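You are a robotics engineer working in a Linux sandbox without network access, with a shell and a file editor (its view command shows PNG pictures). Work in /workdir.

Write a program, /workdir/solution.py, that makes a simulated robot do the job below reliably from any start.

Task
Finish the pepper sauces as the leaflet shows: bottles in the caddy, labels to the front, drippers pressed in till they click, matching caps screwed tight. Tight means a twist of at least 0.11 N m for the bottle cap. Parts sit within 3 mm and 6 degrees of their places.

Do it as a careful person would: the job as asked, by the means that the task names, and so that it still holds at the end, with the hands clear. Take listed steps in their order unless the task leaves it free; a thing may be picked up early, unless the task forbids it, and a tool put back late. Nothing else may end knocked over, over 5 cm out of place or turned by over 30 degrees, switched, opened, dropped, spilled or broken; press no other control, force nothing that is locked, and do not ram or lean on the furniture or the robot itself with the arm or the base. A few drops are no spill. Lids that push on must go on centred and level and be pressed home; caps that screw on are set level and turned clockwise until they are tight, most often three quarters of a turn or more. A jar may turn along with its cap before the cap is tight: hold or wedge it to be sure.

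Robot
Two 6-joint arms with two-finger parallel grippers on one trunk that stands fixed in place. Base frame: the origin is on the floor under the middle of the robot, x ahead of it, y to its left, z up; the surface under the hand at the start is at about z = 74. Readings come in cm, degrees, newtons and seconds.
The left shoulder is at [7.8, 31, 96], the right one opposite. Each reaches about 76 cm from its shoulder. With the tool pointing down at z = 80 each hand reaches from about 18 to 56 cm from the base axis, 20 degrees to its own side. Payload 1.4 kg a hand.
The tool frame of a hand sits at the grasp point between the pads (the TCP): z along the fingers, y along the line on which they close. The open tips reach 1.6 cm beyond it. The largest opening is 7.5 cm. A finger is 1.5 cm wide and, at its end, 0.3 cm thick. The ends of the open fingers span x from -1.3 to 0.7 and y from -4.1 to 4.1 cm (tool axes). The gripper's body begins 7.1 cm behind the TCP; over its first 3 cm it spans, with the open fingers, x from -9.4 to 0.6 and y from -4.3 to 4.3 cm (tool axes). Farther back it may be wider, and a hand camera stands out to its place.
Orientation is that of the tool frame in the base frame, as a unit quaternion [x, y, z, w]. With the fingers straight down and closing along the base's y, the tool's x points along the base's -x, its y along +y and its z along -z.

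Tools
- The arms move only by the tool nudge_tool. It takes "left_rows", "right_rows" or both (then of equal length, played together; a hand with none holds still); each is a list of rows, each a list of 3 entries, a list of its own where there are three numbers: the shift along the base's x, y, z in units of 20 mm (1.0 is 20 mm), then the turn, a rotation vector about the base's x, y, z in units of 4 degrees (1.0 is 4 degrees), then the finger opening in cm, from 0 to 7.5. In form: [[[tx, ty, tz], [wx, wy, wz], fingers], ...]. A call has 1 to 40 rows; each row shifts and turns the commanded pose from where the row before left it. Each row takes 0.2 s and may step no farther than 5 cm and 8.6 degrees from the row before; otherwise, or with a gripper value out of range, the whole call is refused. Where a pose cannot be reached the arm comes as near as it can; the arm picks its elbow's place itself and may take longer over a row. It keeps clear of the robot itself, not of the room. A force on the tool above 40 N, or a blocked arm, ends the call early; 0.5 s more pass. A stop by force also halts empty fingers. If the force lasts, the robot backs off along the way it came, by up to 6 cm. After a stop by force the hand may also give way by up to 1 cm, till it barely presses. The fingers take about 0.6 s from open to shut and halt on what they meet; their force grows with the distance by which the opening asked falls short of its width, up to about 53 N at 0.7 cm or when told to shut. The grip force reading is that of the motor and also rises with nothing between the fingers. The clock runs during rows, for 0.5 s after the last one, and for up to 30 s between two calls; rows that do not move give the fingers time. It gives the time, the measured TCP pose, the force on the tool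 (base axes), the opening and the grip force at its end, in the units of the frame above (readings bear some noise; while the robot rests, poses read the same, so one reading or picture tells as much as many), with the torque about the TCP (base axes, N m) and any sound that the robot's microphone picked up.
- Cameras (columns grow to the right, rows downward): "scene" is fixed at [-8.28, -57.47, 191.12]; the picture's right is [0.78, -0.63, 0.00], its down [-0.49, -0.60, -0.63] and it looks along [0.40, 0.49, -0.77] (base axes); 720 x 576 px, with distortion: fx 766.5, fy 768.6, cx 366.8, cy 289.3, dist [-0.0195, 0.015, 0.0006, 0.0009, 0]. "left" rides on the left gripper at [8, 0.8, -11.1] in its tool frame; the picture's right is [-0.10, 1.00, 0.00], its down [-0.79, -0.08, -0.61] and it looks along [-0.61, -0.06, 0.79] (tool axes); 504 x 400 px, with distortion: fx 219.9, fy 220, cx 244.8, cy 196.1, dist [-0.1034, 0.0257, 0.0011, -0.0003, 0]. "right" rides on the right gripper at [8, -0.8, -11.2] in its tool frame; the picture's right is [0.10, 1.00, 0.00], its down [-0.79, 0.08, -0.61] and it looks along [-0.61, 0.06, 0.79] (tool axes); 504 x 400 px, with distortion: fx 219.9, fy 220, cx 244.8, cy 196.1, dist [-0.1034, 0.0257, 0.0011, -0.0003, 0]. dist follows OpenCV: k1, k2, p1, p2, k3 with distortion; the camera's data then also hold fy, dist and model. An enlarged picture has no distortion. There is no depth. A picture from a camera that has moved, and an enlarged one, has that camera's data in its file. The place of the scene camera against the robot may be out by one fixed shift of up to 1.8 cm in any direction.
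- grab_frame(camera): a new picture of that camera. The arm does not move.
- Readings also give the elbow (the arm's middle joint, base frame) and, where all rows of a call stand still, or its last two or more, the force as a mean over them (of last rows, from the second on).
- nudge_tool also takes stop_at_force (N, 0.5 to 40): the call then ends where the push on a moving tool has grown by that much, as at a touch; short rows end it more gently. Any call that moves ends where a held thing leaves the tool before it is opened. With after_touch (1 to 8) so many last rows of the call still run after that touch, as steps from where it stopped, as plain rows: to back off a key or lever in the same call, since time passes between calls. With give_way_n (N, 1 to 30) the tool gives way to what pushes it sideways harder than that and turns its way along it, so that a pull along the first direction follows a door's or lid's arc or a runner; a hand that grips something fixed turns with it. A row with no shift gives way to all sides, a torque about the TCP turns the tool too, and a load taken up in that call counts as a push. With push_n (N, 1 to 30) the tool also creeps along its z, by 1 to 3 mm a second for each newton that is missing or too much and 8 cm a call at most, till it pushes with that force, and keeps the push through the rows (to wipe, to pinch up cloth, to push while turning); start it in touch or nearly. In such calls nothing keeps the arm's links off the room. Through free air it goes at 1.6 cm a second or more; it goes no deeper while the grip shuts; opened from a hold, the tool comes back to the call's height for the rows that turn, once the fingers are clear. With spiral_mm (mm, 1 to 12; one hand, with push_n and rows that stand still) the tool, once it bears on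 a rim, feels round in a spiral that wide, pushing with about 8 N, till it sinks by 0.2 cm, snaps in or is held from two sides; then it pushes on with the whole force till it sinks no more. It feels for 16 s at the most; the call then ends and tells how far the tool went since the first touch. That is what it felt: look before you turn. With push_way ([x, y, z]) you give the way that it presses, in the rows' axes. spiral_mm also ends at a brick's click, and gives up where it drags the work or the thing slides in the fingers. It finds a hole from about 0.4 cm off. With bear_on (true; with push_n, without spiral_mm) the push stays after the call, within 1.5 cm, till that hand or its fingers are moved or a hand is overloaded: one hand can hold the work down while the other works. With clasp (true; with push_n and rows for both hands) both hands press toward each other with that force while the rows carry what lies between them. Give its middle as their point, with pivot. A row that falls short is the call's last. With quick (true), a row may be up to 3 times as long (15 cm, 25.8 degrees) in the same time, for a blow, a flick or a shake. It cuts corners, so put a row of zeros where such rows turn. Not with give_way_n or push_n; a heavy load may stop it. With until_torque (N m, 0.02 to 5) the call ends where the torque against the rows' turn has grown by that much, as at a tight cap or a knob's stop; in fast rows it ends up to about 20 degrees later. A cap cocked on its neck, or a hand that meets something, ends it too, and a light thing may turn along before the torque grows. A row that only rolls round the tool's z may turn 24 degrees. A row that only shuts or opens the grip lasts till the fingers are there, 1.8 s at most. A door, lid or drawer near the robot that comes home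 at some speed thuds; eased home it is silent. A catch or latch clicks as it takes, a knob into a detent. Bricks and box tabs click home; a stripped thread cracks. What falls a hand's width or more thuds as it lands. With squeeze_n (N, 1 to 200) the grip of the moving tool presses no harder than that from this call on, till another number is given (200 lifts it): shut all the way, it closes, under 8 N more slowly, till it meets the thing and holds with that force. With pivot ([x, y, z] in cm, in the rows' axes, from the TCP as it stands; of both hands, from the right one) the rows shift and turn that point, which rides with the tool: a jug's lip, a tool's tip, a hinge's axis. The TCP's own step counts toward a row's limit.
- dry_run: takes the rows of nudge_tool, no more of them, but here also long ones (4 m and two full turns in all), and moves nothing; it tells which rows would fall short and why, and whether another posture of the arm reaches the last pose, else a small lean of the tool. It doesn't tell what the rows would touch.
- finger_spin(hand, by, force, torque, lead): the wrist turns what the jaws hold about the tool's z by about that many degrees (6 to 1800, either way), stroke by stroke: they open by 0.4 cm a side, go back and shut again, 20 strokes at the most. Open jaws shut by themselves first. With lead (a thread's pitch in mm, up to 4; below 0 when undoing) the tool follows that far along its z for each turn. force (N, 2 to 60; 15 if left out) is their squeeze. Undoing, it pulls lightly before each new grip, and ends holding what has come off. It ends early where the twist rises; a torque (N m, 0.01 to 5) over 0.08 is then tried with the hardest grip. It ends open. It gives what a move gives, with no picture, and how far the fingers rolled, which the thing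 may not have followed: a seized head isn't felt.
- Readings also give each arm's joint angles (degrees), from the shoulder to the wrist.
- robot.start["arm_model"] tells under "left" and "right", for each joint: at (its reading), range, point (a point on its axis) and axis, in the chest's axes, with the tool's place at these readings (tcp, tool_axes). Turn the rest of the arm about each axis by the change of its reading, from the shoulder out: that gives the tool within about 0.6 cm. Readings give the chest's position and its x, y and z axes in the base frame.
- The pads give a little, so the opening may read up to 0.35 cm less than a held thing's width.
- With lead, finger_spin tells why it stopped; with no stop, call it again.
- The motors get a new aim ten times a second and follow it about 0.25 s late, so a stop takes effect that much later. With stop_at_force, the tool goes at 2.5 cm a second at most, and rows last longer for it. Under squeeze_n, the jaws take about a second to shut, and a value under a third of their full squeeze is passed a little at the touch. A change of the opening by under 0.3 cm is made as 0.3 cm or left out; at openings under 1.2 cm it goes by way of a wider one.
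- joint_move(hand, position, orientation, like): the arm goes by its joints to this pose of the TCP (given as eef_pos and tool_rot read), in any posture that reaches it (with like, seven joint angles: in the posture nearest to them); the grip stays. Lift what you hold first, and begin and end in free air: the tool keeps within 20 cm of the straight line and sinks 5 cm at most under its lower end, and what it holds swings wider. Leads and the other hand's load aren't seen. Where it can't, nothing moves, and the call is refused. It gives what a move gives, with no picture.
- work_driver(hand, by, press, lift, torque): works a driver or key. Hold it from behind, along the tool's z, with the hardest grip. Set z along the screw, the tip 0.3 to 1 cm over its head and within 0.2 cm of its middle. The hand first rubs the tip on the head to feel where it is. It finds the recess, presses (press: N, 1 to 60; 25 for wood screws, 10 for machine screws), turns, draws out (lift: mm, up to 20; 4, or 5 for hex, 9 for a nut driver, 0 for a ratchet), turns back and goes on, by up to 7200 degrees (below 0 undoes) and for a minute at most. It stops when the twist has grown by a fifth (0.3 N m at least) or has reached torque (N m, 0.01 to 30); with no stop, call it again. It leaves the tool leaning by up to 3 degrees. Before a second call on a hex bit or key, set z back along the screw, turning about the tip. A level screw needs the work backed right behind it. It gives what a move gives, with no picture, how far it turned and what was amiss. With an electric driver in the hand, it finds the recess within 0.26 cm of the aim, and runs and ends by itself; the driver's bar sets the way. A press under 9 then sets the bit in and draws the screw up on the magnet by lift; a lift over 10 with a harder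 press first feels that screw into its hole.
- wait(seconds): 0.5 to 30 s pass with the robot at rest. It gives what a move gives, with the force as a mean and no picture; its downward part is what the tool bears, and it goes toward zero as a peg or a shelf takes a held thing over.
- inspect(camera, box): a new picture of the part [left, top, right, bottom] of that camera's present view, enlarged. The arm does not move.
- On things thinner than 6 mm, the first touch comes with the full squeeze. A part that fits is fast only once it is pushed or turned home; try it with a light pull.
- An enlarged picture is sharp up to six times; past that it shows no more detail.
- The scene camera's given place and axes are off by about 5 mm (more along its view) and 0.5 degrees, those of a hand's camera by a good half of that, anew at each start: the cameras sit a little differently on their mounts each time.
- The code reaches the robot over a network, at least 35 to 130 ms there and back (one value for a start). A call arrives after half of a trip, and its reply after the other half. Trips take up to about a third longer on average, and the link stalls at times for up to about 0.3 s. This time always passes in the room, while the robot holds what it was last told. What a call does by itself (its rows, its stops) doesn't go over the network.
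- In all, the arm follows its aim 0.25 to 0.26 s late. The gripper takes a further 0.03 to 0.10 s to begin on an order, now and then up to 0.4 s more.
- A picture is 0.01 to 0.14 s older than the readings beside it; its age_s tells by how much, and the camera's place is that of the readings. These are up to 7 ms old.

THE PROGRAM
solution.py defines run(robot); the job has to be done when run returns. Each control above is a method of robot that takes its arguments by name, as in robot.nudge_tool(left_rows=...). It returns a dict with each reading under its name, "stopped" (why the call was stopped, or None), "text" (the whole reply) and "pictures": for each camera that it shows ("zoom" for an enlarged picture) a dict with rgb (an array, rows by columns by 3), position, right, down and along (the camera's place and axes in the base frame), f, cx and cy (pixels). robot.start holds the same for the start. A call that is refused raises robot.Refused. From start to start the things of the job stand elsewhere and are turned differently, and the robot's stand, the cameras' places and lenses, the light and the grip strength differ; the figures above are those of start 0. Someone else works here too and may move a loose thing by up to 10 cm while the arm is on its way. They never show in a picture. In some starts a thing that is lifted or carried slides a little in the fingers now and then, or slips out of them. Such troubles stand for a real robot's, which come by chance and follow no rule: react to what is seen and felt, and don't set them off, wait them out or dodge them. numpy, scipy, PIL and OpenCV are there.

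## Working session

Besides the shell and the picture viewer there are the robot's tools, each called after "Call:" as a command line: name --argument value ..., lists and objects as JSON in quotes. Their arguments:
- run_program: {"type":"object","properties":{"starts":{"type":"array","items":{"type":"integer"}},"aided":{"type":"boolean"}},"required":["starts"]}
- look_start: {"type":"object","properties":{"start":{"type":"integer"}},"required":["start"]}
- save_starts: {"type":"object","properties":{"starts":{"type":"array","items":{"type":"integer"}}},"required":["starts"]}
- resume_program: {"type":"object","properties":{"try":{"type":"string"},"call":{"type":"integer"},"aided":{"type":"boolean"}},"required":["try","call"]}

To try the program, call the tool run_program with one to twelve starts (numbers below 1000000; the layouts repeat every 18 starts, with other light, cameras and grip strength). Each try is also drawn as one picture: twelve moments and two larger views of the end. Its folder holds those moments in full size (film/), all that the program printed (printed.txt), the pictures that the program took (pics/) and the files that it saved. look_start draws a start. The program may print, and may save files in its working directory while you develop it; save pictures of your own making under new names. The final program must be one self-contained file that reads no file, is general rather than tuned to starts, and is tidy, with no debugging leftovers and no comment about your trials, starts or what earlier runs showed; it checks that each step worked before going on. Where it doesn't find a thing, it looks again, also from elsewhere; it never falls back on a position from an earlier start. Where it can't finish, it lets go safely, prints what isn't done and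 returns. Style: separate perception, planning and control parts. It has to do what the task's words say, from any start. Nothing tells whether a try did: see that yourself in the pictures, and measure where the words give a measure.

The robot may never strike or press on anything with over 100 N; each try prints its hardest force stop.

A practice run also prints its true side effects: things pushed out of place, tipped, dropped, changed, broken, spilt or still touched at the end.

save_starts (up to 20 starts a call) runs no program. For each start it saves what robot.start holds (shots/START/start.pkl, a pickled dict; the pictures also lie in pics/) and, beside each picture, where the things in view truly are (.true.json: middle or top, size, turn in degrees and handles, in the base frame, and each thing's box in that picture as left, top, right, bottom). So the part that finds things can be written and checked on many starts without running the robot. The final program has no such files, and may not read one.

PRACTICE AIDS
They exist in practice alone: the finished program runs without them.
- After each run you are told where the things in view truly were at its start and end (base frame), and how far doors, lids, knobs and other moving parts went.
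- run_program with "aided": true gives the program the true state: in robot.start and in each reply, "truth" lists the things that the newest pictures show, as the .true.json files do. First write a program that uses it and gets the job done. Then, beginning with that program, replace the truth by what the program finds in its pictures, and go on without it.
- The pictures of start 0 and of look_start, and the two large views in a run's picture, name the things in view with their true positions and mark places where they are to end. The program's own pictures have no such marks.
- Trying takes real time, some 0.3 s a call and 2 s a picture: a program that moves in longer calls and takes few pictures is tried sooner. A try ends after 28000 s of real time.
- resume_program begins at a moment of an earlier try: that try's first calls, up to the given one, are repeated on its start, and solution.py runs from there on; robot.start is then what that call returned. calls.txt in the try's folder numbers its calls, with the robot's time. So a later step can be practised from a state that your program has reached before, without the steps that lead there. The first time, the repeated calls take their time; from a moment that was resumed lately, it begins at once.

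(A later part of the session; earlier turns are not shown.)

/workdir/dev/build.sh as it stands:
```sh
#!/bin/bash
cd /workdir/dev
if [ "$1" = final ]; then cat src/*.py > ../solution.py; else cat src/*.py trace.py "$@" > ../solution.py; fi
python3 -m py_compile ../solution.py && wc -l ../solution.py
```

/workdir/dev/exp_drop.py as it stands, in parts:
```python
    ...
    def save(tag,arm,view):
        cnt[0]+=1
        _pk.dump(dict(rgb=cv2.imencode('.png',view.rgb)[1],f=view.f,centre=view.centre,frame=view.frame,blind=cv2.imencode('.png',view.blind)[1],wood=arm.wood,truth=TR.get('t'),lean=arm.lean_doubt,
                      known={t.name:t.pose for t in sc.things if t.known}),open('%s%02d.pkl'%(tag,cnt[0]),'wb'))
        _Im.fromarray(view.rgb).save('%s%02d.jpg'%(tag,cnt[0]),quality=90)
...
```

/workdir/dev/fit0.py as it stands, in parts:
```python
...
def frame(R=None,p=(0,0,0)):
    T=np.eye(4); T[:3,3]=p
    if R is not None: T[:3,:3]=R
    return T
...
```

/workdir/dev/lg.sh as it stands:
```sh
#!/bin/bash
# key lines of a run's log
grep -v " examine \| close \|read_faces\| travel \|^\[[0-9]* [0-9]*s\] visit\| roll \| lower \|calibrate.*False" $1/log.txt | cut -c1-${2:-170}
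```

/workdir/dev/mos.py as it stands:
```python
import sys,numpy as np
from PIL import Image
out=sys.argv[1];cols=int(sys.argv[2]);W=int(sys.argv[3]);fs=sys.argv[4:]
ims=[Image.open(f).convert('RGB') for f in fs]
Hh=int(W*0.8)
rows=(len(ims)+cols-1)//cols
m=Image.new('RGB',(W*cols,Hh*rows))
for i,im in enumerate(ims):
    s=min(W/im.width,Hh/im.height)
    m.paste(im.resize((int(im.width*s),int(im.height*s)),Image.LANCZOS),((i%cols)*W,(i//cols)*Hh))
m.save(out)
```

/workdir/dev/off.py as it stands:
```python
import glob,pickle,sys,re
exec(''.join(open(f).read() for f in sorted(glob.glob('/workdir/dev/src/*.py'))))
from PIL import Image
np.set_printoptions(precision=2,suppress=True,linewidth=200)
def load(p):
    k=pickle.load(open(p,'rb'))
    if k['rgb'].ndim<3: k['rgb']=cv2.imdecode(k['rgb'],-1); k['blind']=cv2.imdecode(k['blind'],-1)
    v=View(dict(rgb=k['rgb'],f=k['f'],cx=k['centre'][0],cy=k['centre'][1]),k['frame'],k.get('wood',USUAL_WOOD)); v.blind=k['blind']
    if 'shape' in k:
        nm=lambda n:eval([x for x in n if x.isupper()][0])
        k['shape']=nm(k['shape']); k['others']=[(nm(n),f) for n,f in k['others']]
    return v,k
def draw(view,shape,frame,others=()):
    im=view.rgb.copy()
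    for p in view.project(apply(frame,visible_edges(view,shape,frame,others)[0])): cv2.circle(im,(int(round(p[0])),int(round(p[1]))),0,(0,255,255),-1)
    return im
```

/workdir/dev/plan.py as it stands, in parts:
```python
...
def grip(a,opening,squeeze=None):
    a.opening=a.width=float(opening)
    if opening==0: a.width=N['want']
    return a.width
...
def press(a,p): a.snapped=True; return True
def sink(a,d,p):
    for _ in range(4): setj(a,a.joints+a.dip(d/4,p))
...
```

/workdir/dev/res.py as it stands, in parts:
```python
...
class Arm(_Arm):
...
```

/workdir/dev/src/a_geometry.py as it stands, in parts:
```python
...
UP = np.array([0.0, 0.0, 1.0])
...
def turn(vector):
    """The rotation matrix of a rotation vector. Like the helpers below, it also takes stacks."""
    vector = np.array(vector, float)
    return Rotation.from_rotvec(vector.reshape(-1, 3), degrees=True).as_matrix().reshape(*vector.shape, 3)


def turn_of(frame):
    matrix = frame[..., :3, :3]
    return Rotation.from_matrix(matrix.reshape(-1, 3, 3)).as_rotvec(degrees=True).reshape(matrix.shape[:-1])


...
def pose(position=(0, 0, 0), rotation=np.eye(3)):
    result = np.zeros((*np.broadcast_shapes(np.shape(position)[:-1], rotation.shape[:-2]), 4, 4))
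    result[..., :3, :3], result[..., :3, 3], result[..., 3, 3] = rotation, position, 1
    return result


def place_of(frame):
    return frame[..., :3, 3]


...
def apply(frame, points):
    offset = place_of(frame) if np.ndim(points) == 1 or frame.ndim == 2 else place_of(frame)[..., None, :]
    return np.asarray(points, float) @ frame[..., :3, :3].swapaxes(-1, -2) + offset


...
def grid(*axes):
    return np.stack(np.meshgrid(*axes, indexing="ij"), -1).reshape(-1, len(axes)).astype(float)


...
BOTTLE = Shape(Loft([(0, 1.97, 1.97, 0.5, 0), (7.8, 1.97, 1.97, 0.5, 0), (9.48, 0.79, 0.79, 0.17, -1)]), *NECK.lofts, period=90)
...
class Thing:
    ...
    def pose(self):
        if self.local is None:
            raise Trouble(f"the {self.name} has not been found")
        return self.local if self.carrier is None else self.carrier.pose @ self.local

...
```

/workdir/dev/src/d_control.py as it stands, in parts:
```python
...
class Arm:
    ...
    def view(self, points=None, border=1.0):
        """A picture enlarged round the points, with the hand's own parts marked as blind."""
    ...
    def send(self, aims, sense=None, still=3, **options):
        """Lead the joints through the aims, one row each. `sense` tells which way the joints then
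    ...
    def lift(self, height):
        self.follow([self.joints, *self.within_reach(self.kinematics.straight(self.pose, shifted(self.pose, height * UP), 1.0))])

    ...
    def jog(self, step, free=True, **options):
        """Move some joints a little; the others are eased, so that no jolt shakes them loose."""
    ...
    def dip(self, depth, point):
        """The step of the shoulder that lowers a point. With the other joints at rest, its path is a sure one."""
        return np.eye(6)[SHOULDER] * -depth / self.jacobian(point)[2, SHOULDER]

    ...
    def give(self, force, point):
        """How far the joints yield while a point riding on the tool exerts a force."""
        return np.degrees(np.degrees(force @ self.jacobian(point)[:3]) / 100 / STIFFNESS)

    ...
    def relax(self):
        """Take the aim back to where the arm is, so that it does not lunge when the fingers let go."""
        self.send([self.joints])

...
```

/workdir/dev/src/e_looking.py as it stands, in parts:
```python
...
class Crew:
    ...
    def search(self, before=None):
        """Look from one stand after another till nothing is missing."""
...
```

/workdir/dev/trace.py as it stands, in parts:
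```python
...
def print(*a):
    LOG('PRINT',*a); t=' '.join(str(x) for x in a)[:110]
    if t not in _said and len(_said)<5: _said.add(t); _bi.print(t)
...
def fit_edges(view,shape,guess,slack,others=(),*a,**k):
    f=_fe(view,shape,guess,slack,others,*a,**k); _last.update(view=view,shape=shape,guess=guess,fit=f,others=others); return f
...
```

View /tmp/m.png

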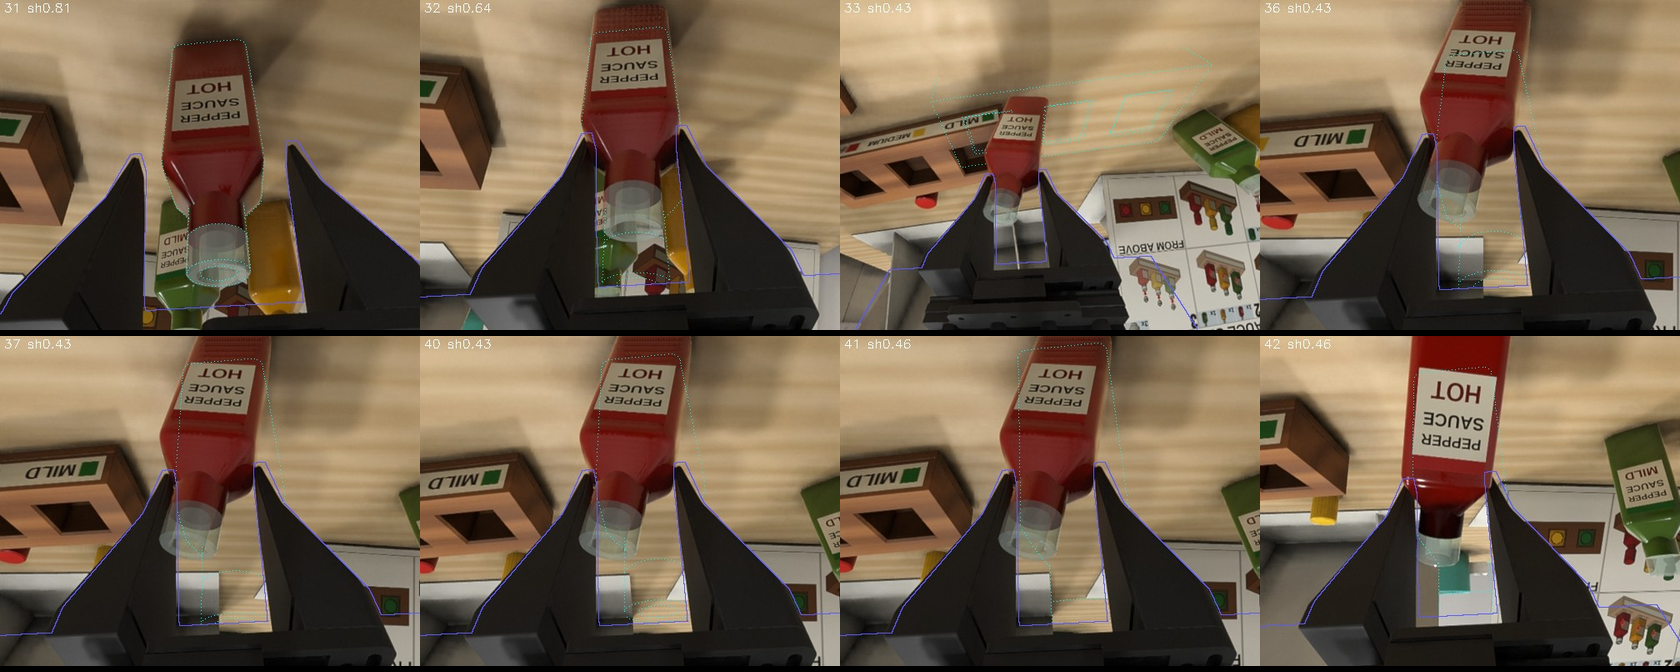

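```bash
cd /workdir/runs/037_start139; cat > /tmp/t.py <<'E'
exec(open('/workdir/dev/off.py').read())
import time
for n in (32,36):
    v,k=load('k%04d.pkl'%n); g=k['guess']
    mount=pose([8-0.02,0.8+0.04,-11.1+0.66],np.array([[-0.10,1.0,0],[-0.79,-0.08,-0.61],[-0.61,-0.06,0.79]]).T); mount[:3,:3]=Rotation.from_matrix(mount[:3,:3]).as_matrix()
    hand=v.frame@inv(mount); loc=inv(hand)@g; print(place_of(loc)); res=[]
    for dx,dz,pv in grid(np.arange(-2,2.1,1),np.arange(-1,3.6,0.5),(-10,0,10)):
        s=hand@pose([dx,0,dz],turn([0,pv,0]))@loc
        f=fit_edges(v,BOTTLE,s,np.array([0.4,0.12 if n==32 else 0.4,0.4,1 if n==32 else 6,3,1 if n==32 else 10]),k['others'],axes=hand); res.append((f.share,f.count,place_of(inv(hand)@f.frame-loc),turn_of(inv(hand)@f.frame@inv(loc)),f))
    res.sort(key=lambda r:-r[0])
    for r in res[:4]: print(n,'%.2f'%r[0],r[1:4])
    Image.fromarray(draw(v,BOTTLE,res[0][4].frame)).save('/tmp/f%d.jpg'%n)
E
OMP_NUM_THREADS=1 python3 /tmp/t.py; python3 ../../dev/mos.py /tmp/m.png 2 600 /tmp/f32.jpg /tmp/f36.jpg; sed -n 68,78p calls.txt | cut -c1-200; grep -h "bottle held" ../037_start1{32,33,34,35,36,37,38,40,41,42,43}/log.txt | grep -o "sh 0...\|moved \[[^]]*\]" | paste - - | tr -d '[]' | awk '{m=sqrt($4*$4+$5*$5+$6*$6); if ($2<0.75||m>0.6) print}' | head -30
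```

```text
[ 2.   -0.09  6.56]
32 0.75 (np.int64(165), array([0.79, 0.27, 3.33]), array([-1.73, -0.09,  0.7 ]))
32 0.72 (np.int64(162), array([0.9 , 0.17, 1.76]), array([-1.44,  1.33, -0.05]))
32 0.69 (np.int64(114), array([-0.11,  0.21, -0.23]), array([-1.8 ,  0.51, -0.33]))
32 0.65 (np.int64(132), array([-0.03,  0.17,  0.15]), array([-1.18,  0.96,  0.54]))
[1.97 0.08 6.7 ]
36 0.49 (np.int64(43), array([-3.13, -0.01, -0.87]), array([  1.01, -10.  ,   4.02]))
36 0.48 (np.int64(62), array([-0.85,  0.09, -0.42]), array([-2.1 , 10.74, -2.51]))
36 0.46 (np.int64(62), array([-1.02, -0.  , -0.02]), array([-0.07,  8.51, -1.32]))
36 0.46 (np.int64(92), array([-1.87, -0.1 ,  1.91]), array([1.76, 1.6 , 2.35]))
68 120.4 s nudge_tool
69 120.5 s inspect
70 123.9 s nudge_tool
71 126.5 s nudge_tool
72 129.0 s nudge_tool
73 129.1 s inspect
74 138.0 s nudge_tool
75 138.1 s inspect
76 138.6 s inspect
77 140.7 s inspect
78 143.7 s nudge_tool
sh 0.71	moved  0.94 -0.16  0.55
sh 0.89	moved  0.26 -0.78 -0.1 
moved  0.   -0.01  0.01	sh 0.86
moved  0.02 -0.02 -0.01	sh 0.97
moved -0.1  -0.01  0.06	sh 0.87
moved  0.07  0.01 -0.04	sh 0.86
moved -0.01 -0.   -0.05	sh 0.96
moved  0.   -0.01 -0.01	sh 0.95
moved 0. 0. 0.	sh 0.94
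moved 0.01 0.   0.01	sh 0.93
moved  0.04 -0.03 -0.01	sh 0.90
moved -0.01 -0.01 -0.03	sh 0.89
moved 0.03 0.04 0.02	sh 0.91
moved -0.01 -0.02  0.  	sh 0.91
moved  0.01 -0.01  0.01	sh 0.88
moved -0.02  0.04  0.  	
```

View /tmp/m.png

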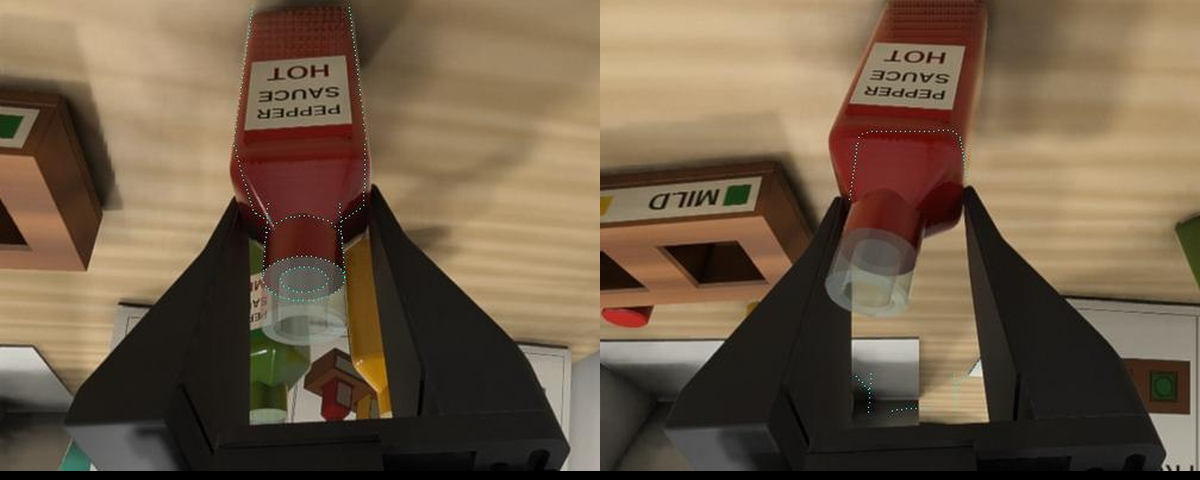

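```bash
cd /workdir; cat > dev/held.py <<'E'
import glob,re,sys,numpy as np
R={}
for f in sorted(sum([glob.glob(g+'/log.txt') for g in sys.argv[1:]],[])):
    for l in open(f):
        m=re.search(r'v(\d+) close (.*?) held (\w+) sh (\S+) n (\d+) moved \[(.*?)\] turn \[(.*?)\] tilt (\S+) local \[(.*?)\]',l)
        if m:
            k=m[2].split()[-1]; mv=np.array(m[6].split(),float); R.setdefault(k,[]).append((float(m[4]),np.linalg.norm(mv),int(m[5])))
            if np.linalg.norm(mv)>{'bottle':0.7,'cap':0.4,'dripper':0.3}[k] or (float(m[4])<0.66 and m[5]!='0'): print(f[5:17],m[1],k,m[3],m[4],m[5],mv,m[7],'|',m[9])
for k,v in R.items():
    v=np.array(v); v=v[v[:,2]>0]; print(k,len(v),'share pct',np.percentile(v[:,0],[1,3,10,25,50]).round(2),'moved',np.percentile(v[:,1],[50,90,97,99]).round(2))
E
python3 dev/held.py 'runs/037*' 'runs/033*' | grep -v "037_start139\|start141" | cut -c1-150 | tail -50
```

```text
033_start120 116 bottle True 0.74 138 [ 0.26 -0.74 -0.07] -3.5 -0.9  0.3 | 2.61 0.08 6.41
033_start121 73 bottle True 0.94 188 [-0.08  0.7  -0.2 ]  4.1 -0.4  0.9 |  1.69 -0.17  6.6 
033_start125 89 dripper True 0.94 228 [ 0.3  -0.09  0.05] -0.   0.9 -0.  | -0.09  0.05  1.98
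033_start127 88 bottle True 0.65 11 [-0.15  3.02  2.02] 31.8  6.4 -0.3 | 5.32 0.35 1.95
033_start128 238 cap True 0.77 40 [ 0.01 -0.04  0.6 ] -6.2  8.5  0.2 |  1.13 -0.    1.36
033_start128 240 cap True 0.86 85 [-0.71 -0.44 -0.25] -9.6 12.3  0.2 | 1.86 0.09 0.91
033_start128 242 cap True 0.74 58 [0.33 0.24 0.12] -0.6  0.4  0.  | 1.58 0.08 1.22
033_start130 116 dripper True 0.92 218 [ 0.33  0.   -0.  ] -1.2  0.6 -0.2 | 0.03 0.03 2.05
033_start131 66 bottle True 0.94 98 [ 0.15 -0.68  0.08] -4.7 -0.7 -0.3 | 5.11 0.11 4.49
033_start131 94 dripper True 0.93 220 [ 0.39 -0.05  0.  ] -0.2  0.5 -0.1 | -0.06  0.05  1.99
033_start131 111 dripper True 0.93 222 [ 0.32 -0.06  0.02] -0.   0.2 -0.1 | 0.03 0.05 1.98
037_start132 99 dripper True 0.92 210 [0.58 0.19 0.02] -0.2  0.2 -0.1 | 0.19 0.05 2.05
037_start135 62 bottle True 0.71 36 [ 0.94 -0.16  0.55]  8.  -5.  -0.1 | -0.47  0.19  3.9 
037_start136 131 dripper True 0.94 227 [ 0.2   0.25 -0.02] -0.1  0.6  0.1 | 0.07 0.03 2.03
037_start138 99 bottle True 0.89 170 [ 0.26 -0.78 -0.1 ] -7.  -2.5  0.8 |  1.06 -0.07  6.47
037_start143 203 cap True 0.88 162 [ 0.26  0.27 -0.33] -1.  -0.8  0.1 | 1.03 0.03 2.42
bottle 479 share pct [0.46 0.72 0.82 0.87 0.91] moved [0.09 0.31 0.51 0.81]
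dripper 455 share pct [0.88 0.89 0.91 0.92 0.93] moved [0.02 0.09 0.22 0.32]
cap 302 share pct [0.88 0.92 0.95 0.97 0.98] moved [0.02 0.09 0.19 0.42]
```

```bash
cd /workdir; dev/lg.sh runs/037_start141 190 | grep -n "set_dripper" | head -3; dev/lg.sh runs/037_start141 190 | sed -n '/set_dripper/,$p' | head -48; grep -c "did not click" runs/037_start141/log.txt; grep PRINT runs/037_start141/log.txt | cut -c1-100
```

```text
62:[204 580] set_dripper green
80:[255 742] RECOVER the dripper did not click ['attempt:2157', 'set_dripper:2060']
81:[258 749] set_dripper green
[204 580] set_dripper green
[204 584]     grasp 0.0 left [ 29.4 -13.9  77.4] h-154 t0
[204 587]     grasp 0.0 left [31.  -9.2 77.4] h-124 t0
[204 590]     grasp 0.0 left [32.6 -4.5 77.4] h-124 t0
[204 595]     grasp 0.0 left [ 29.4 -13.9  77.4] h-154 t0
[204 595] pick left dripper 
[208 612]     settle missed [-1.   -2.01 -3.78  0.4  -0.41 -6.8 ]
[222 653]     settle missed [-0.11 -0.19 -0.21  0.69  0.19  0.3 ]
[227 672]     settle missed [-0.04 -0.16 -0.24  0.74  0.23  0.3 ]
[228 678]     grip (0, 30) -> 1.84 at [ 28.6 -15.5  77.8] h-155 t1
[230 683] insert left green bottle 
[234 702]     HOVER dripper h1.80 False calls 2 at entry [-0.2   0.26] z 1.63 tilt 0.9
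[236 705]     HOVER dripper h0.90 False calls 2 at entry [-0.02  0.29] z 0.98 tilt 0.3
[241 714]     HOVER dripper h0.45 True calls 5 at entry [0.01 0.  ] z 0.44 tilt 0.2
[244 720]     SINK dripper want 1.25 got 1.24 calls 3 F [-0.9  0.6  2.8]
[246 723]     ENTERED dripper True [ 0.05 -0.03  0.03] tilt 2.3
[255 742]     PRESS False calls 9 F [-0.7 -0.2 26.7] moved [ 0.1  -0.07 -0.27 -0.15 -0.07  0.11] t1
[255 742] PRINT Starting over: the dripper did not click
[255 742] RECOVER the dripper did not click ['attempt:2157', 'set_dripper:2060']
[258 749] set_dripper green
[258 750] insert left green bottle 
[262 762]     HOVER dripper h1.80 False calls 2 at entry [-0.2   0.04] z 1.68 tilt 0.5
[267 772]     HOVER dripper h0.90 False calls 5 at entry [0.11 0.08] z 0.96 tilt 0.4
[270 776]     HOVER dripper h0.45 True calls 3 at entry [-0.02  0.02] z 0.53 tilt 0.8
[272 780]     SINK dripper want 1.34 got 1.24 calls 2 F [-1.  -0.4  0.2]
[274 783]     ENTERED dripper True [ 0.07 -0.04  0.04] tilt 3.2
[283 802]     PRESS False calls 9 F [-0.1  0.8 27. ] moved [ 0.09 -0.11 -0.35 -0.19 -0.18  0.  ] t1
[283 802] PRINT Starting over: the dripper did not click
[283 802] RECOVER the dripper did not click ['attempt:2157', 'set_dripper:2060']
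[286 809] set_dripper green
[286 811] insert left green bottle 
[290 827]     HOVER dripper h1.80 True calls 2 at entry [0.03 0.06] z 1.85 tilt 0.2
[292 831]     HOVER dripper h0.90 True calls 2 at entry [0.03 0.11] z 1.02 tilt 0.3
[294 834]     HOVER dripper h0.45 True calls 2 at entry [ 0.04 -0.04] z 0.39 tilt 0.6
[297 841]     SINK dripper want 1.20 got 1.18 calls 3 F [-0.2  0.4  1.9]
[299 845]     ENTERED dripper True [-0.01  0.    0.17] tilt 2.5
[308 868]     PRESS False calls 9 F [-1.   1.3 26.6] moved [ 0.08 -0.1  -0.27  0.04  0.11 -0.  ] t1
[308 868] PRINT Starting over: the dripper did not click
[308 868] RECOVER the dripper did not click ['attempt:2157', 'set_dripper:2060']
[311 877] set_dripper green
[311 878] insert left green bottle 
[315 894]     HOVER dripper h1.80 False calls 2 at entry [-0.12 -0.09] z 1.76 tilt 0.3
[317 898]     HOVER dripper h0.90 False calls 2 at entry [-0.13 -0.03] z 0.79 tilt 0.6
[319 901]     HOVER dripper h0.45 True calls 2 at entry [ 0.07 -0.01] z 0.41 tilt 0.8
[321 906]     SINK dripper want 1.22 got 1.14 calls 2 F [-0.5 -0.2  0.3]
[323 911]     ENTERED dripper True [-0.    0.01  0.28] tilt 3.0
[332 935]     PRESS False calls 9 F [-0.2 -0.5 24.7] moved [ 0.07 -0.14 -0.4  -0.15 -0.07  0.04] t1
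[332 935] PRINT Starting over: the dripper did not click
72
[255 742] PRINT Starting over: the dripper did not click
[283 802] PRINT Starting over: the dripper did not click
[308 868] PRINT Starting over: the dripper did not click
[332 935] PRINT Starting over: the dripper did not click
[361 1016] PRINT Starting over: the dripper did not click
[396 1107] PRINT Starting over: the dripper did not click
[421 1175] PRINT Starting over: the dripper did not click
[448 1248] PRINT Starting over: the dripper did not click
[473 1314] PRINT Starting over: the dripper did not click
[499 1386] PRINT Starting over: the dripper did not click
[526 1462] PRINT Starting over: the dripper did not click
[553 1537] PRINT Starting over: the dripper did not click
[580 1616] PRINT Starting over: the dripper did not click
[612 1714] PRINT Starting over: the dripper did not click
[644 1813] PRINT Starting over: the dripper did not click
[677 1911] PRINT Starting over: the dripper did not click
[705 1984] PRINT Starting over: the dripper did not click
[730 2055] PRINT Starting over: the dripper did not click
[757 2138] PRINT Starting over: the dripper did not click
[785 2220] PRINT Starting over: the dripper did not click
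[816 2309] PRINT Starting over: the dripper did not click
[851 2404] PRINT Starting over: the dripper did not click
[887 2496] PRINT Starting over: the dripper did not click
[913 2564] PRINT Starting over: the dripper did not click
[941 2632] PRINT Starting over: the dripper did not click
[968 2707] PRINT Starting over: the dripper did not click
[997 2782] PRINT Starting over: the dripper did not click
[1031 2868] PRINT Starting over: the dripper did not click
[1064 2953] PRINT Starting over: the dripper did not click
[1091 3028] PRINT Starting over: the dripper did not click
[1115 3094] PRINT Starting over: the dripper did not click
[1146 3179] PRINT Starting over: the dripper did not click
[1175 3250] PRINT Starting over: the dripper did not click
[1200 3315] PRINT Starting over: the dripper did not click
[1229 3385] PRINT Starting over: the dripper did not click
[1259 3454] PRINT Starting over: the dripper did not click
[1271 3496] PRINT Not done: press a dripper into the green bottle; press a dripper into the yellow b
```

```bash
cd /workdir; grep -h "ENTERED dripper\|PRESS" runs/037_start1{32,33,34,35,36,37,38,40,42,43}/log.txt | sed 's/^\[[0-9 ]*\] *//' | cut -c1-75 | paste - - | cut -c16-140; awk -F'[][ ]' '$2>=228 && $2<=275' runs/037_start141/log.txt | grep " close " | cut -c1-170; ls runs/037_start141/v*.jpg | head -14 | xargs -n1 basename | tr '\n' ' '; grep PRESS runs/037_start141/log.txt | cut -c1-110 | awk 'NR%4==0'
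```

```text
 True [0.05 0.04 0.13] tilt 1.9	PRESS True calls 4 F [ 2.1  2.9 12.8] moved [-0.02 -0.13 -0.35 -0.12 -0.32 
 True [0.07 0.08 0.06] tilt 1.5	PRESS True calls 7 F [ 0.4 -0.2 21.9] moved [-0.06 -0.11 -0.36 -0.46  0.16 
 True [ 0.06 -0.09 -0.1 ] tilt 1.3	PRESS True calls 7 F [-2.1 -1.5 21.6] moved [ 0.17 -0.18 -0.33 -0.61 -0.28 
 True [0.05 0.08 0.01] tilt 2.9	PRESS True calls 5 F [-1.6 -2.3 16. ] moved [ 0.02  0.07 -0.44  0.11  0.04 
 True [-0.    0.02  0.31] tilt 1.9	PRESS True calls 6 F [-0.2 -0.6 15.6] moved [-0.26 -0.09 -0.83 -0.37  0.61 
 True [0.01 0.01 0.13] tilt 2.2	PRESS True calls 4 F [ 0.9  1.5 11.9] moved [ 0.11 -0.   -0.41 -0.29 -0.15 
 True [-0.03  0.01  0.19] tilt 2.0	PRESS True calls 7 F [ 1.6  1.5 21.2] moved [ 0.1  -0.01 -0.55 -0.34 -0.05 
 True [0.02 0.01 0.06] tilt 2.1	PRESS True calls 4 F [ 3.1  1.7 15.7] moved [ 0.05 -0.04 -0.4  -0.36 -0.07 
 True [-0.02 -0.    0.1 ] tilt 1.2	PRESS True calls 4 F [ 0.5  2.  14.4] moved [-0.12  0.07 -0.4   0.23  0.28 
 True [ 0.01 -0.    0.12] tilt 1.6	PRESS True calls 5 F [ 2.   1.5 16.2] moved [ 0.08 -0.1  -0.57 -0.42  0.18 
 True [-0.   -0.    0.13] tilt 1.9	PRESS True calls 6 F [-1.7 -0.2 16.7] moved [ 0.08 -0.18 -0.71 -0.73  0.31 
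 True [ 0.   -0.04  0.08] tilt 1.3	PRESS True calls 6 F [-0.9  0.7 19. ] moved [ 0.02 -0.11 -0.75 -0.64  0.5  
 True [0.   0.04 0.11] tilt 2.2	PRESS True calls 4 F [-1.1 -1.1 12.2] moved [ 0.14  0.03 -0.29  0.04 -0.11 
 False [0.07 0.06 0.49] tilt 1.5	ENTERED dripper False [0.12 0.09 0.65] tilt 1.1
 True [0.06 0.04 0.13] tilt 2.2	PRESS True calls 6 F [ 0.8  1.8 19.7] moved [-0.15 -0.11 -0.59 -0.61  0.24 
 True [0.02 0.   0.28] tilt 3.1	PRESS True calls 8 F [-2.   0.4 21.7] moved [ 0.1  -0.22 -0.85 -1.01 -0.32 
 True [0.01 0.03 0.08] tilt 2.7	PRESS True calls 4 F [-0.8 -1.2 12.8] moved [ 0.13  0.08 -0.26  0.2  -0.3  
 True [ 0.02 -0.    0.11] tilt 1.8	PRESS True calls 6 F [-0.4  0.3 19.3] moved [ 0.02  0.1  -0.41  0.11  0.03 
 True [-0.   -0.03  0.28] tilt 1.6	PRESS True calls 5 F [-2.2 -0.8 13.4] moved [ 0.05 -0.14 -0.57 -0.77  0.06 
 True [ 0.06  0.06 -0.03] tilt 2.2	PRESS True calls 7 F [-1.8 -1.  22.5] moved [ 0.1  -0.05 -0.56 -0.17  0.19 
 True [ 0.02 -0.05  0.08] tilt 2.7	PRESS True calls 7 F [-1.6 -0.9 19.2] moved [ 0.05 -0.15 -0.62 -0.71  0.15 
 True [0.03 0.   0.08] tilt 1.9	PRESS True calls 6 F [-0.2 -0.2 19.9] moved [ 0.14 -0.05 -0.51 -0.48 -0.17 
 True [0.03 0.   0.18] tilt 1.3	PRESS True calls 6 F [ 1.1  0.6 17.6] moved [-0.46 -0.13 -0.7  -0.59  0.87 
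 True [0.   0.02 0.31] tilt 3.0	PRESS True calls 6 F [ 2.7  1.3 19. ] moved [-0.2   0.02 -0.79 -0.48  0.69 
 True [-0.01  0.    0.14] tilt 2.1	PRESS True calls 6 F [ 1.2  1.  18.2] moved [-0.39  0.22 -0.69  0.38  1.08 
 True [0.   0.02 0.1 ] tilt 2.0	PRESS True calls 6 F [ 0.4 -0.4 18.1] moved [ 0.15 -0.   -0.42 -0.29 -0.22 
 True [ 0.   -0.01  0.09] tilt 1.7	PRESS True calls 5 F [ 1.9  1.2 16.9] moved [ 0.06 -0.08 -0.5  -0.3  -0.28 
 True [0.03 0.06 0.02] tilt 2.2	PRESS True calls 4 F [-2.4 -1.7 11.1] moved [ 0.21  0.14 -0.4  -0.01 -0.26 
 True [-0.01  0.04  0.12] tilt 2.1	PRESS True calls 4 F [-0.4  0.2 13.8] moved [-0.05  0.13 -0.43  0.2   0.27 
 True [-0.05 -0.    0.07] tilt 1.9	PRESS True calls 6 F [-1.2 -0.5 17. ] moved [-0.19 -0.02 -0.59 -0.02  0.62 
 False [0.25 0.18 0.7 ] tilt 1.3	ENTERED dripper True [0.02 0.05 0.09] tilt 2.0
s 6 F [ 0.3  0.5 19.5] moved [-0.02 -0.09 -0.57 -0.44  0.44 	
[230 682]   v81 close dripper held True sh 0.90 n 216 moved [-0.05  0.11  0.11] turn [-0.6 -2.3 -0. ] tilt 1.8 local [-0.05 -0.03  1.87]
[234 702]   v83 close dripper held True sh 0.91 n 162 moved [ 0.01 -0.01 -0.04] turn [ 0.4  0.4 -0.1] tilt 0.9 local [-0.06 -0.03  1.91]
[234 702]   v84 close green bottle  True sh 0.91 n 282 moved [-0.06  0.07 -0.01] turn [ 0.7  0.2 -1.1] tilt 0.7 local [ 7.58 -0.04  0.99]
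[236 705]   v85 close dripper held True sh 0.92 n 168 moved [-0. -0.  0.] turn [-0.1 -0.   0. ] tilt 0.3 local [-0.06 -0.03  1.91]
[236 705]   v86 close green bottle  True sh 0.90 n 276 moved [-0.09 -0.19 -0.01] turn [-0.1  0.  -0.6] tilt 0.6 local [7.59 0.17 0.99]
[241 713]   v87 close dripper held True sh 0.90 n 175 moved [ 0. -0. -0.] turn [-0.1 -0.1 -0. ] tilt 0.2 local [-0.06 -0.03  1.91]
[241 714]   v88 close green bottle  True sh 0.90 n 269 moved [-0.01  0.06  0.08] turn [ 0.  -0.1  0.1] tilt 0.6 local [7.62 0.12 1.06]
[246 723]   v89 close dripper held True sh 0.96 n 190 moved [0.01 0.   0.01] turn [-0.  -0.1  0. ] tilt 2.3 local [-0.07 -0.02  1.9 ]
[246 723]   v90 close green bottle  True sh 0.88 n 232 moved [-0.    0.07  0.03] turn [-0.2 -0.3  0. ] tilt 0.4 local [7.65 0.05 1.09]
[262 762]   v92 close dripper held True sh 0.89 n 158 moved [-0.   -0.01 -0.01] turn [-0.2  0.2  0.1] tilt 0.5 local [-0.07 -0.03  1.91]
[262 762]   v93 close green bottle  True sh 0.87 n 267 moved [-0.02  0.05 -0.06] turn [-0.1  0.4 -0.2] tilt 0.4 local [ 7.54 -0.04  0.94]
[267 771]   v94 close dripper held True sh 0.88 n 157 moved [-0.  0.  0.] turn [-0.1  0.1  0. ] tilt 0.4 local [-0.07 -0.03  1.91]
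[267 772]   v95 close green bottle  True sh 0.85 n 264 moved [-0.06  0.01  0.05] turn [ 0.1  0.1 -0.3] tilt 0.5 local [ 7.61 -0.02  0.99]
[270 776]   v96 close dripper held True sh 0.91 n 178 moved [-0.    0.    0.01] turn [-0.1 -0.1 -0. ] tilt 0.8 local [-0.07 -0.03  1.9 ]
[270 776]   v97 close green bottle  True sh 0.91 n 272 moved [0.08 0.02 0.05] turn [ 0.1 -0.4  0.9] tilt 0.2 local [ 7.55 -0.07  1.04]
[274 783]   v98 close dripper held True sh 0.93 n 187 moved [ 0. -0. -0.] turn [0. 0. 0.] tilt 3.2 local [-0.07 -0.03  1.91]
[274 783]   v99 close green bottle  True sh 0.88 n 232 moved [-0.13  0.05  0.06] turn [-0.1  0.1 -0.3] tilt 0.1 local [ 7.68 -0.07  1.1 ]
v0081.jpg v0082.jpg v0083.jpg v0084.jpg v0085.jpg v0086.jpg v0087.jpg v0088.jpg v0089.jpg v0090.jpg v0091.jpg v0092.jpg v0093.jpg v0094.jpg [332 935]     PRESS False calls 9 F [-0.2 -0.5 24.7] moved [ 0.07 -0.14 -0.4  -0.15 -0.07  0.04] t1
[448 1248]     PRESS False calls 9 F [ 0.5  0.3 26.8] moved [ 0.06 -0.12 -0.43  0.08  0.22  0.  ] t1
[553 1537]     PRESS False calls 9 F [ 0.7 -0.1 27. ] moved [ 0.06 -0.1  -0.36 -0.25 -0.03  0.  ] t2
[677 1911]     PRESS False calls 9 F [-0.8  1.8 27.8] moved [-0.32  0.01 -0.62  0.06  0.73 -0.15] t2
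[785 2220]     PRESS False calls 9 F [ 0.1  0.6 26.9] moved [ 0.06 -0.1  -0.24 -0.04 -0.11 -0.11] t3
[913 2564]     PRESS False calls 9 F [ 0.6 -0.4 27.3] moved [ 0.08 -0.05 -0.23 -0.04 -0.11 -0.  ] t3
[1031 2868]     PRESS False calls 9 F [-1.1  0.8 27.9] moved [ 0.04 -0.09 -0.38 -0.11  0.04  0.  ] t2
[1146 3179]     PRESS False calls 9 F [-0.8  0.7 27.5] moved [-0.33 -0.06 -0.6  -0.17  0.86 -0.08] t2
[1259 3454]     PRESS False calls 9 F [-1.6  0.9 26.8] moved [-0.28 -0.04 -0.63  0.01  0.99 -0.08] t2
```

```bash
cd /workdir/runs; grep calibrate 037_start141/log.txt | head; grep -h "close dripper held" 037_start1{32,33,34,35,36,37,38,40,42,43}/log.txt | grep -o "local.*" | tr -d '[]' | awk '{printf "%.2f\n",$4}' | sort | uniq -c | tr '\n' ' '; awk -F'[][ ]' '$2>=205 && $2<=230' 037_start141/log.txt | cut -c1-190; cd 037_start141; python3 ../../dev/mos.py /tmp/m.png 3 560 v0081.jpg v0087.jpg v0089.jpg; grep -h "heard" log.txt | cut -c1-200 | head -5; python3 - <<'E'
import glob
print(len(glob.glob('pics/*')))
E
```

```text
[3 6]     calibrate left False [0. 0. 0.]
[4 7]     calibrate right True [-0.23  0.09  0.32]
[6 9]     calibrate left False [0. 0. 0.]
[25 65]     calibrate left False [0. 0. 0.]
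[28 71]     calibrate left False [0. 0. 0.]
[31 77]     calibrate left True [-0.24  0.04  0.11]
      1 1.96       3 1.97       6 1.98      12 1.99      15 2.00      16 2.01      17 2.02      17 2.03      13 2.04      13 2.05      12 2.06       8 2.07       5 2.08       8 2.09      11 2.10       4 2.11       3 2.12 [206 610]     travel l [ 29.4 -13.9  83.4] h-154 t0 miss [-0.21 -0.37 -0.7 ]
[207 611]   v76 examine l dripper rest r3.0 sc 1.00 sh 0.97 n 145 at [ 30.39 -10.88  74.47] moved [-0.68 -1.71  0.43] yaw 70.2 tilt 0.5 err [-0.2  0.8 -1.6  0.2  0.   0. ]
[208 612]     settle missed [-1.   -2.01 -3.78  0.4  -0.41 -6.8 ]
[209 613]   v77 examine l dripper rest r0.6 sc 1.00 sh 0.97 n 197 at [ 30.42 -10.82  74.35] moved [ 0.01 -0.03  0.01] yaw 70.2 tilt 0.8 err [-0.3  0.8 -1.6  0.2  0.1 -0.1]
[210 614]   v78 close dripper  True sh 0.99 n 221 moved [-0.07 -0.08 -0.11] turn [-0.1 -0.2 -0. ] tilt 0.2 local [-5.1   0.03  1.49]
[213 620]   v79 close dripper  True sh 0.99 n 301 moved [-0.15 -0.04  0.13] turn [-0.3  0.2 -0. ] tilt 0.4 local [-5.19  0.16  1.62]
[222 653]     settle missed [-0.11 -0.19 -0.21  0.69  0.19  0.3 ]
[223 655]   v80 close dripper  True sh 0.99 n 304 moved [ 0.06  0.01 -0.02] turn [-0.1  0.1 -0. ] tilt 0.5 local [-5.16  0.1   1.61]
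[227 672]     settle missed [-0.04 -0.16 -0.24  0.74  0.23  0.3 ]
[228 678]     grip (0, 30) -> 1.84 at [ 28.6 -15.5  77.8] h-155 t1
[230 682]   v81 close dripper held True sh 0.90 n 216 moved [-0.05  0.11  0.11] turn [-0.6 -2.3 -0. ] tilt 1.8 local [-0.05 -0.03  1.87]
[230 683] insert left green bottle 
548
```

View /tmp/m.png

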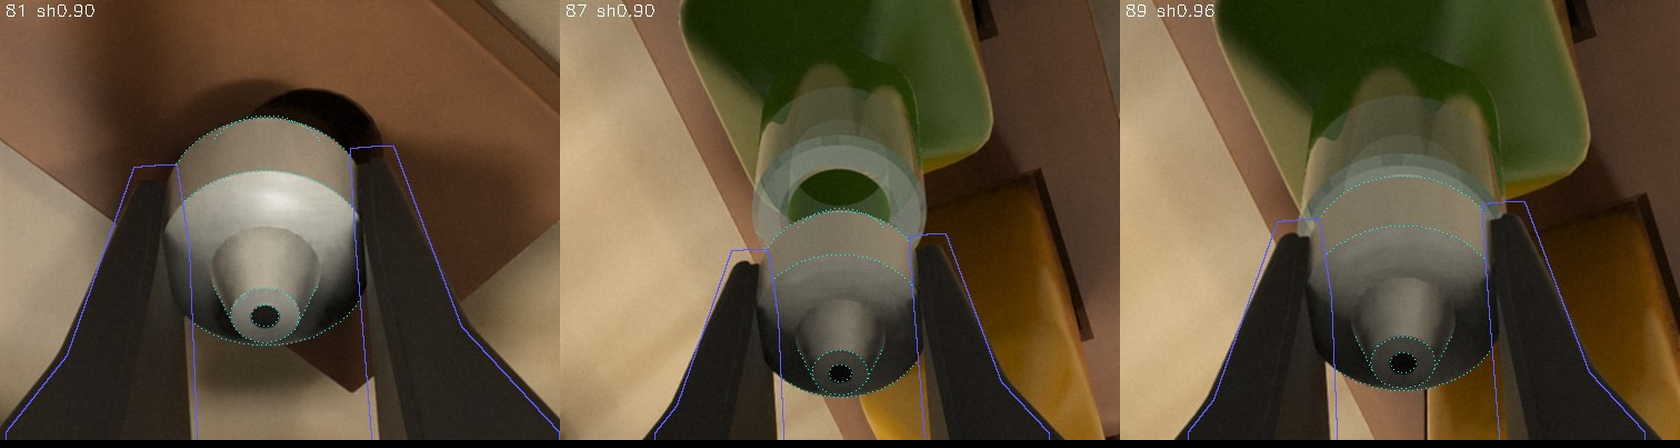

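```bash
cd /workdir/dev; cat res.py; cat exp_press.py | head -40; sed -n 240,258p ../runs/037_start141/calls.txt | cut -c1-80
```

```text
_Arm=Arm
class Arm(_Arm):
    def __init__(self,robot,side):
        if 'arm_model' not in robot.start or side not in robot.start.get('pictures',{}):
            now=dict(robot.start)
            s0=_pk.load(open('/workdir/shots/16/start.pkl','rb'))
            robot.start=s0; _Arm.__init__(self,robot,side); self.take(robot.wait(seconds=.5)); self.lead=np.zeros(6)
        else: _Arm.__init__(self,robot,side)
        self.take(robot.wait(seconds=.5)); self.lead=np.zeros(6)

def run(robot):
    side = 'left'
    arm = Arm(robot, side); arm.opening = 0.0
    K = np.radians([80,80,80,20,10,10.])
    def rd(tag):
        r = robot.wait(seconds=0.6); arm.take(r)
        w = np.r_[r[side+'_force'], r[side+'_torque']]
        J = arm.jacobian(np.zeros(3)).copy()
        J[:3] *= 0.01*180/np.pi
        tau = J.T @ w
        _bi.print(tag, 'F', w, 'lead', arm.lead, 'tau', tau, 'p', place_of(arm.pose)-place_of(P0), 'rot', turn_of(arm.pose@inv(P0)), 'w', arm.width, arm.snapped)
        return tau
    P0 = arm.pose
    _bi.print(_hp(P0), arm.joints)
    rd('start')
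    q0 = arm.joints.copy()
    base = np.zeros(6)
    for F in (3,6,9,12,15,18,21,24,27,30):
        J = arm.jacobian(np.array([0,0,1.2]))
        tau = J[2]*0.01*180/np.pi * -F
        arm.send([q0 + tau/K], still=2)
        rd('F%d'%F)
        if arm.snapped: break
    arm.view()
240 438.6 s nudge_tool
241 438.7 s inspect
242 440.8 s nudge_tool
243 442.3 s nudge_tool
244 443.7 s nudge_tool
245 445.1 s nudge_tool
246 445.2 s inspect
247 446.7 s nudge_tool
248 448.0 s nudge_tool
249 449.2 s nudge_tool
250 450.4 s nudge_tool
251 451.7 s nudge_tool
252 452.9 s nudge_tool
253 454.1 s nudge_tool
254 455.4 s nudge_tool
255 456.6 s nudge_tool
256 458.2 s nudge_tool
257 460.6 s nudge_tool
258 462.0 s nudge_tool
```

```bash
cd /workdir/dev; cat > exp_regrip.py <<'E'

def run(robot):
    arm = Arm(robot, 'left'); arm.opening = 0.0; P0=arm.pose; pt=np.array([0,0,1.9])
    def rd(tag): _bi.print(tag,'F',arm.force,'p',place_of(arm.pose)-place_of(P0),'w',arm.width,arm.snapped)
    def pic(n): _Im.fromarray(arm.view(apply(arm.pose,[[0,0,1.6]]),2).rgb).save(n+'.jpg')
    rd('pressed'); pic('a'); arm.relax(); rd('relaxed'); arm.grip(3.0); rd('open'); pic('b')
    arm.jog(arm.dip(-0.3,pt)); rd('up'); arm.grip(0,30); rd('regrip'); pic('c'); arm.sink(0.1,pt); arm.relax(); rd('sunk')
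    start=arm.joints
    for F in range(6,44,3):
        arm.send([start+arm.give(-F*UP,pt)],still=2); rd('F%d'%F)
        if arm.snapped: break
    pic('d')
E
./build.sh res.py exp_regrip.py
```

```text
2344 ../solution.py
```

Call:
resume_program --try "037_start141" --call 255 --aided true

```text
start 141: the program crashed; ended at 467 s after 10 calls; force stops 0; side effects: ps green bottle is still touched; ps dripper is still touched; picture: runs/038_start141/film.png
truly, at the start (base frame, cm): sauce caddy middle [36.1, 10.9, 76.0], turned -23.0 degrees; pepper sauce bottle middle [34.1, 26.6, 79.9], turned -77.0 degrees; pepper sauce bottle middle [39.3, 50.8, 79.9], turned -65.0 degrees; pepper sauce bottle middle [40.6, 39.2, 79.9], turned -122.0 degrees; dripper middle [32.3, -5.4, 76.0], turned -110.0 degrees; bottle cap middle [38.8, -21.7, 75.7], turned -96.0 degrees; dripper middle [30.6, -10.1, 76.0], turned -110.0 degrees; bottle cap middle [39.5, -5.8, 75.7], turned -93.0 degrees; dripper middle [28.9, -14.8, 76.0], turned -110.0 degrees; bottle cap middle [42.3, -12.5, 75.7], turned -126.0 degrees; dripper rest middle [30.6, -10.1, 74.8], turned -110.0 degrees; measuring cup middle [25.0, -46.0, 93.6], turned -90.0 degrees; leaflet middle [62.2, 42.0, 87.3], turned -89.0 degrees; leaflet middle [66.6, -7.0, 87.3], turned 90.0 degrees
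truly, at the end (base frame, cm): sauce caddy middle [35.5, 10.2, 76.0], turned -24.0 degrees; pepper sauce bottle middle [28.7, 13.3, 80.9], turned -24.0 degrees; pepper sauce bottle middle [35.5, 10.2, 80.9], turned -24.0 degrees; pepper sauce bottle middle [42.3, 7.1, 80.9], turned -25.0 degrees; dripper middle [32.4, -5.0, 76.0], turned -112.0 degrees; bottle cap middle [38.8, -21.7, 75.7], turned -96.0 degrees; dripper middle [30.5, -9.7, 76.0], turned -112.0 degrees; bottle cap middle [39.5, -5.8, 75.7], turned -93.0 degrees; dripper middle [28.7, 13.4, 87.5], turned 1.0 degrees; bottle cap middle [42.3, -12.5, 75.7], turned -126.0 degrees; measuring cup middle [25.0, -46.0, 93.6], turned -90.0 degrees; rice jar middle [36.5, -48.0, 99.2], turned -80.0 degrees; lid middle [36.5, -48.0, 107.7], turned -80.0 degrees; dripper rest middle [30.5, -9.7, 74.8], turned -112.0 degrees; rice cooker heat dial middle [47.3, -55.0, 96.2], turned to 210.0 degrees (shut 210.0, open 0.0); rice cooker middle [60.3, -55.0, 100.5], turned -90.0 degrees
truly, parts that move: rice cooker heat dial turns from 210 (shut) to 0 (open) degrees: 210 at the start, 210 to 210 on the way, 210 at the end
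pressed F [-1.3 -0.7 26.9] p [0. 0. 0.] w 1.84 False
relaxed F [-0.4 -0.8 26. ] p [0. 0. 0.] w 1.84 False
open F [-1.5 -0.3 26.1] p [-0.21 -0.13  0.01] w 3.0 False
up F [ 0.8 -1.6 22.2] p [-0.23 -0.14  0.06] w 3.0 False
regrip F [ 0.1 -0.1 21.4] p [-0.01  0.01  0.04] w 1.84 False
Traceback (most recent call last):
  File "solution.py", line 2339, in run
    arm.jog(arm.dip(-0.3,pt)); rd('up'); arm.grip(0,30); rd('regrip'); pic('c'); arm.sink(0.1,pt); arm.relax(); rd('sunk')
                                                                                 ~~~~~~~~^^^^^^^^
  File "solution.py", line 2277, in _sink
    z=s.pose[2,3]; c=_S['calls']; _sk(s,d,p); LOG('    SINK %s want %.2f got %.2f calls %d F %s'%(s.load.name,d,z-s.pose[2,3],_S['calls']-c,s.force))
                                                                                                  ^^^^^^^^^^^
AttributeError: 'NoneType' object has no attribute 'name'
```

```bash
cd /workdir/runs; for f in 037_start1{32,33,34,35,36,37,38,40,41,42,43}/log.txt 033_start1{20,21,22,23,24,25}/log.txt; do grep -A3 "grip (0, 30) -> 1.8" $f | grep -o "close dripper held.*\| t[0-9]*$" | paste - - | tr -d '[]' | awk -v f=${f:9:3} '{printf "%s %s dz %s local %s | ", f,$1,$13,$23}'; echo; done; grep -h -B1 "grip (0, 30) -> 1.8" 037_start*/log.txt | grep -c "settle missed"
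```

```text
132 t19 dz -0.06 local 2.12 | 132 t12 dz 0.02 local 2.05 | 132 t0 dz -0.05 local 2.04 | 
133 t1 dz 0.02 local 2. | 133 t19 dz -0.02 local 2.06 | 133 t1 dz -0.04 local 2.07 | 
134 t1 dz 0. local 2.01 | 134 t1 dz -0.02 local 2.01 | 134 t0 dz 0.03 local 1.99 | 
135 t1 dz -0.02 local 1.97 | 135 t1 dz -0.01 local 1.96 | 135 t2 dz -0.09 local 2.03 | 
136 t2 dz -0. local 2. | 136 t18 dz -0.02 local 2.09 | 136 t0 dz -0.02 local 2.03 | 
137 t0 dz -0.02 local 1.98 | 137 t0 dz 0.04 local 1.97 | 137 t0 dz -0.01 local 2. | 
138 t1 dz -0. local 1.98 | 138 t0 dz -0.04 local 1.98 | 138 t1 dz 0. local 1.99 | 
140 t18 dz -0.04 local 2.04 | 140 t12 dz -0.01 local 2.05 | 140 t1 dz -0.09 local 2.02 | 
141 t1 dz 0.11 local 1.87 | 
142 t1 dz -0. local 1.99 | 142 t1 dz -0. local 2.02 | 142 t1 dz 0.03 local 2.01 | 
143 t1 dz 0.05 local 2. | 143 t1 dz -0.06 local 2.04 | 143 t12 dz -0.03 local 2.07 | 
120 t2 dz -0.03 local 2. | 120 t1 dz 0.01 local 1.97 | 120 t1 dz -0.01 local 2. | 
121 t2 dz 0.05 local 2.03 | 121 t19 dz -0. local 2.05 | 121 t2 dz -0.04 local 2.02 | 
122 t32 dz 0.02 local 1.99 | 
123 t1 dz 0.03 local 1.96 | 123 t1 dz -0.03 local 1.98 | 123 t1 dz -0. local 1.95 | 
124 t1 dz 0.07 local 2. | 124 t1 dz 0. local 1.97 | 124 t0 dz -0.02 local 2.01 | 
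125 t1 dz 0.05 local 1.98 | 125 t2 dz -0. local 2.03 | 125 t12 dz -0.12 local 2.14 | 
26
```

```bash
cd /workdir/dev; cat > exp_regrip.py <<'E'

def run(robot):
    arm = Arm(robot, 'left'); arm.opening = 0.0; P0=arm.pose; pt=np.array([0,0,1.9])
    def rd(tag): _bi.print(tag,'F',arm.force,'p',place_of(arm.pose)-place_of(P0),'w',arm.width,arm.snapped)
    def pic(n): _Im.fromarray(arm.view(apply(arm.pose,[[0,0,1.6]]),2).rgb).save(n+'.jpg')
    rd('start'); arm.press(pt); rd('pressed'); pic('a'); arm.relax(); rd('relaxed'); pic('b'); arm.grip(2.7); rd('open')
    arm.jog(arm.dip(-0.3,pt)); rd('up'); arm.grip(0,30); rd('regrip'); pic('c')
    arm.press(pt); rd('pressed')
    pic('d'); arm.relax(); arm.grip(3.6); arm.lift(3)
E
./build.sh res.py exp_regrip.py
```

```text
2341 ../solution.py
```

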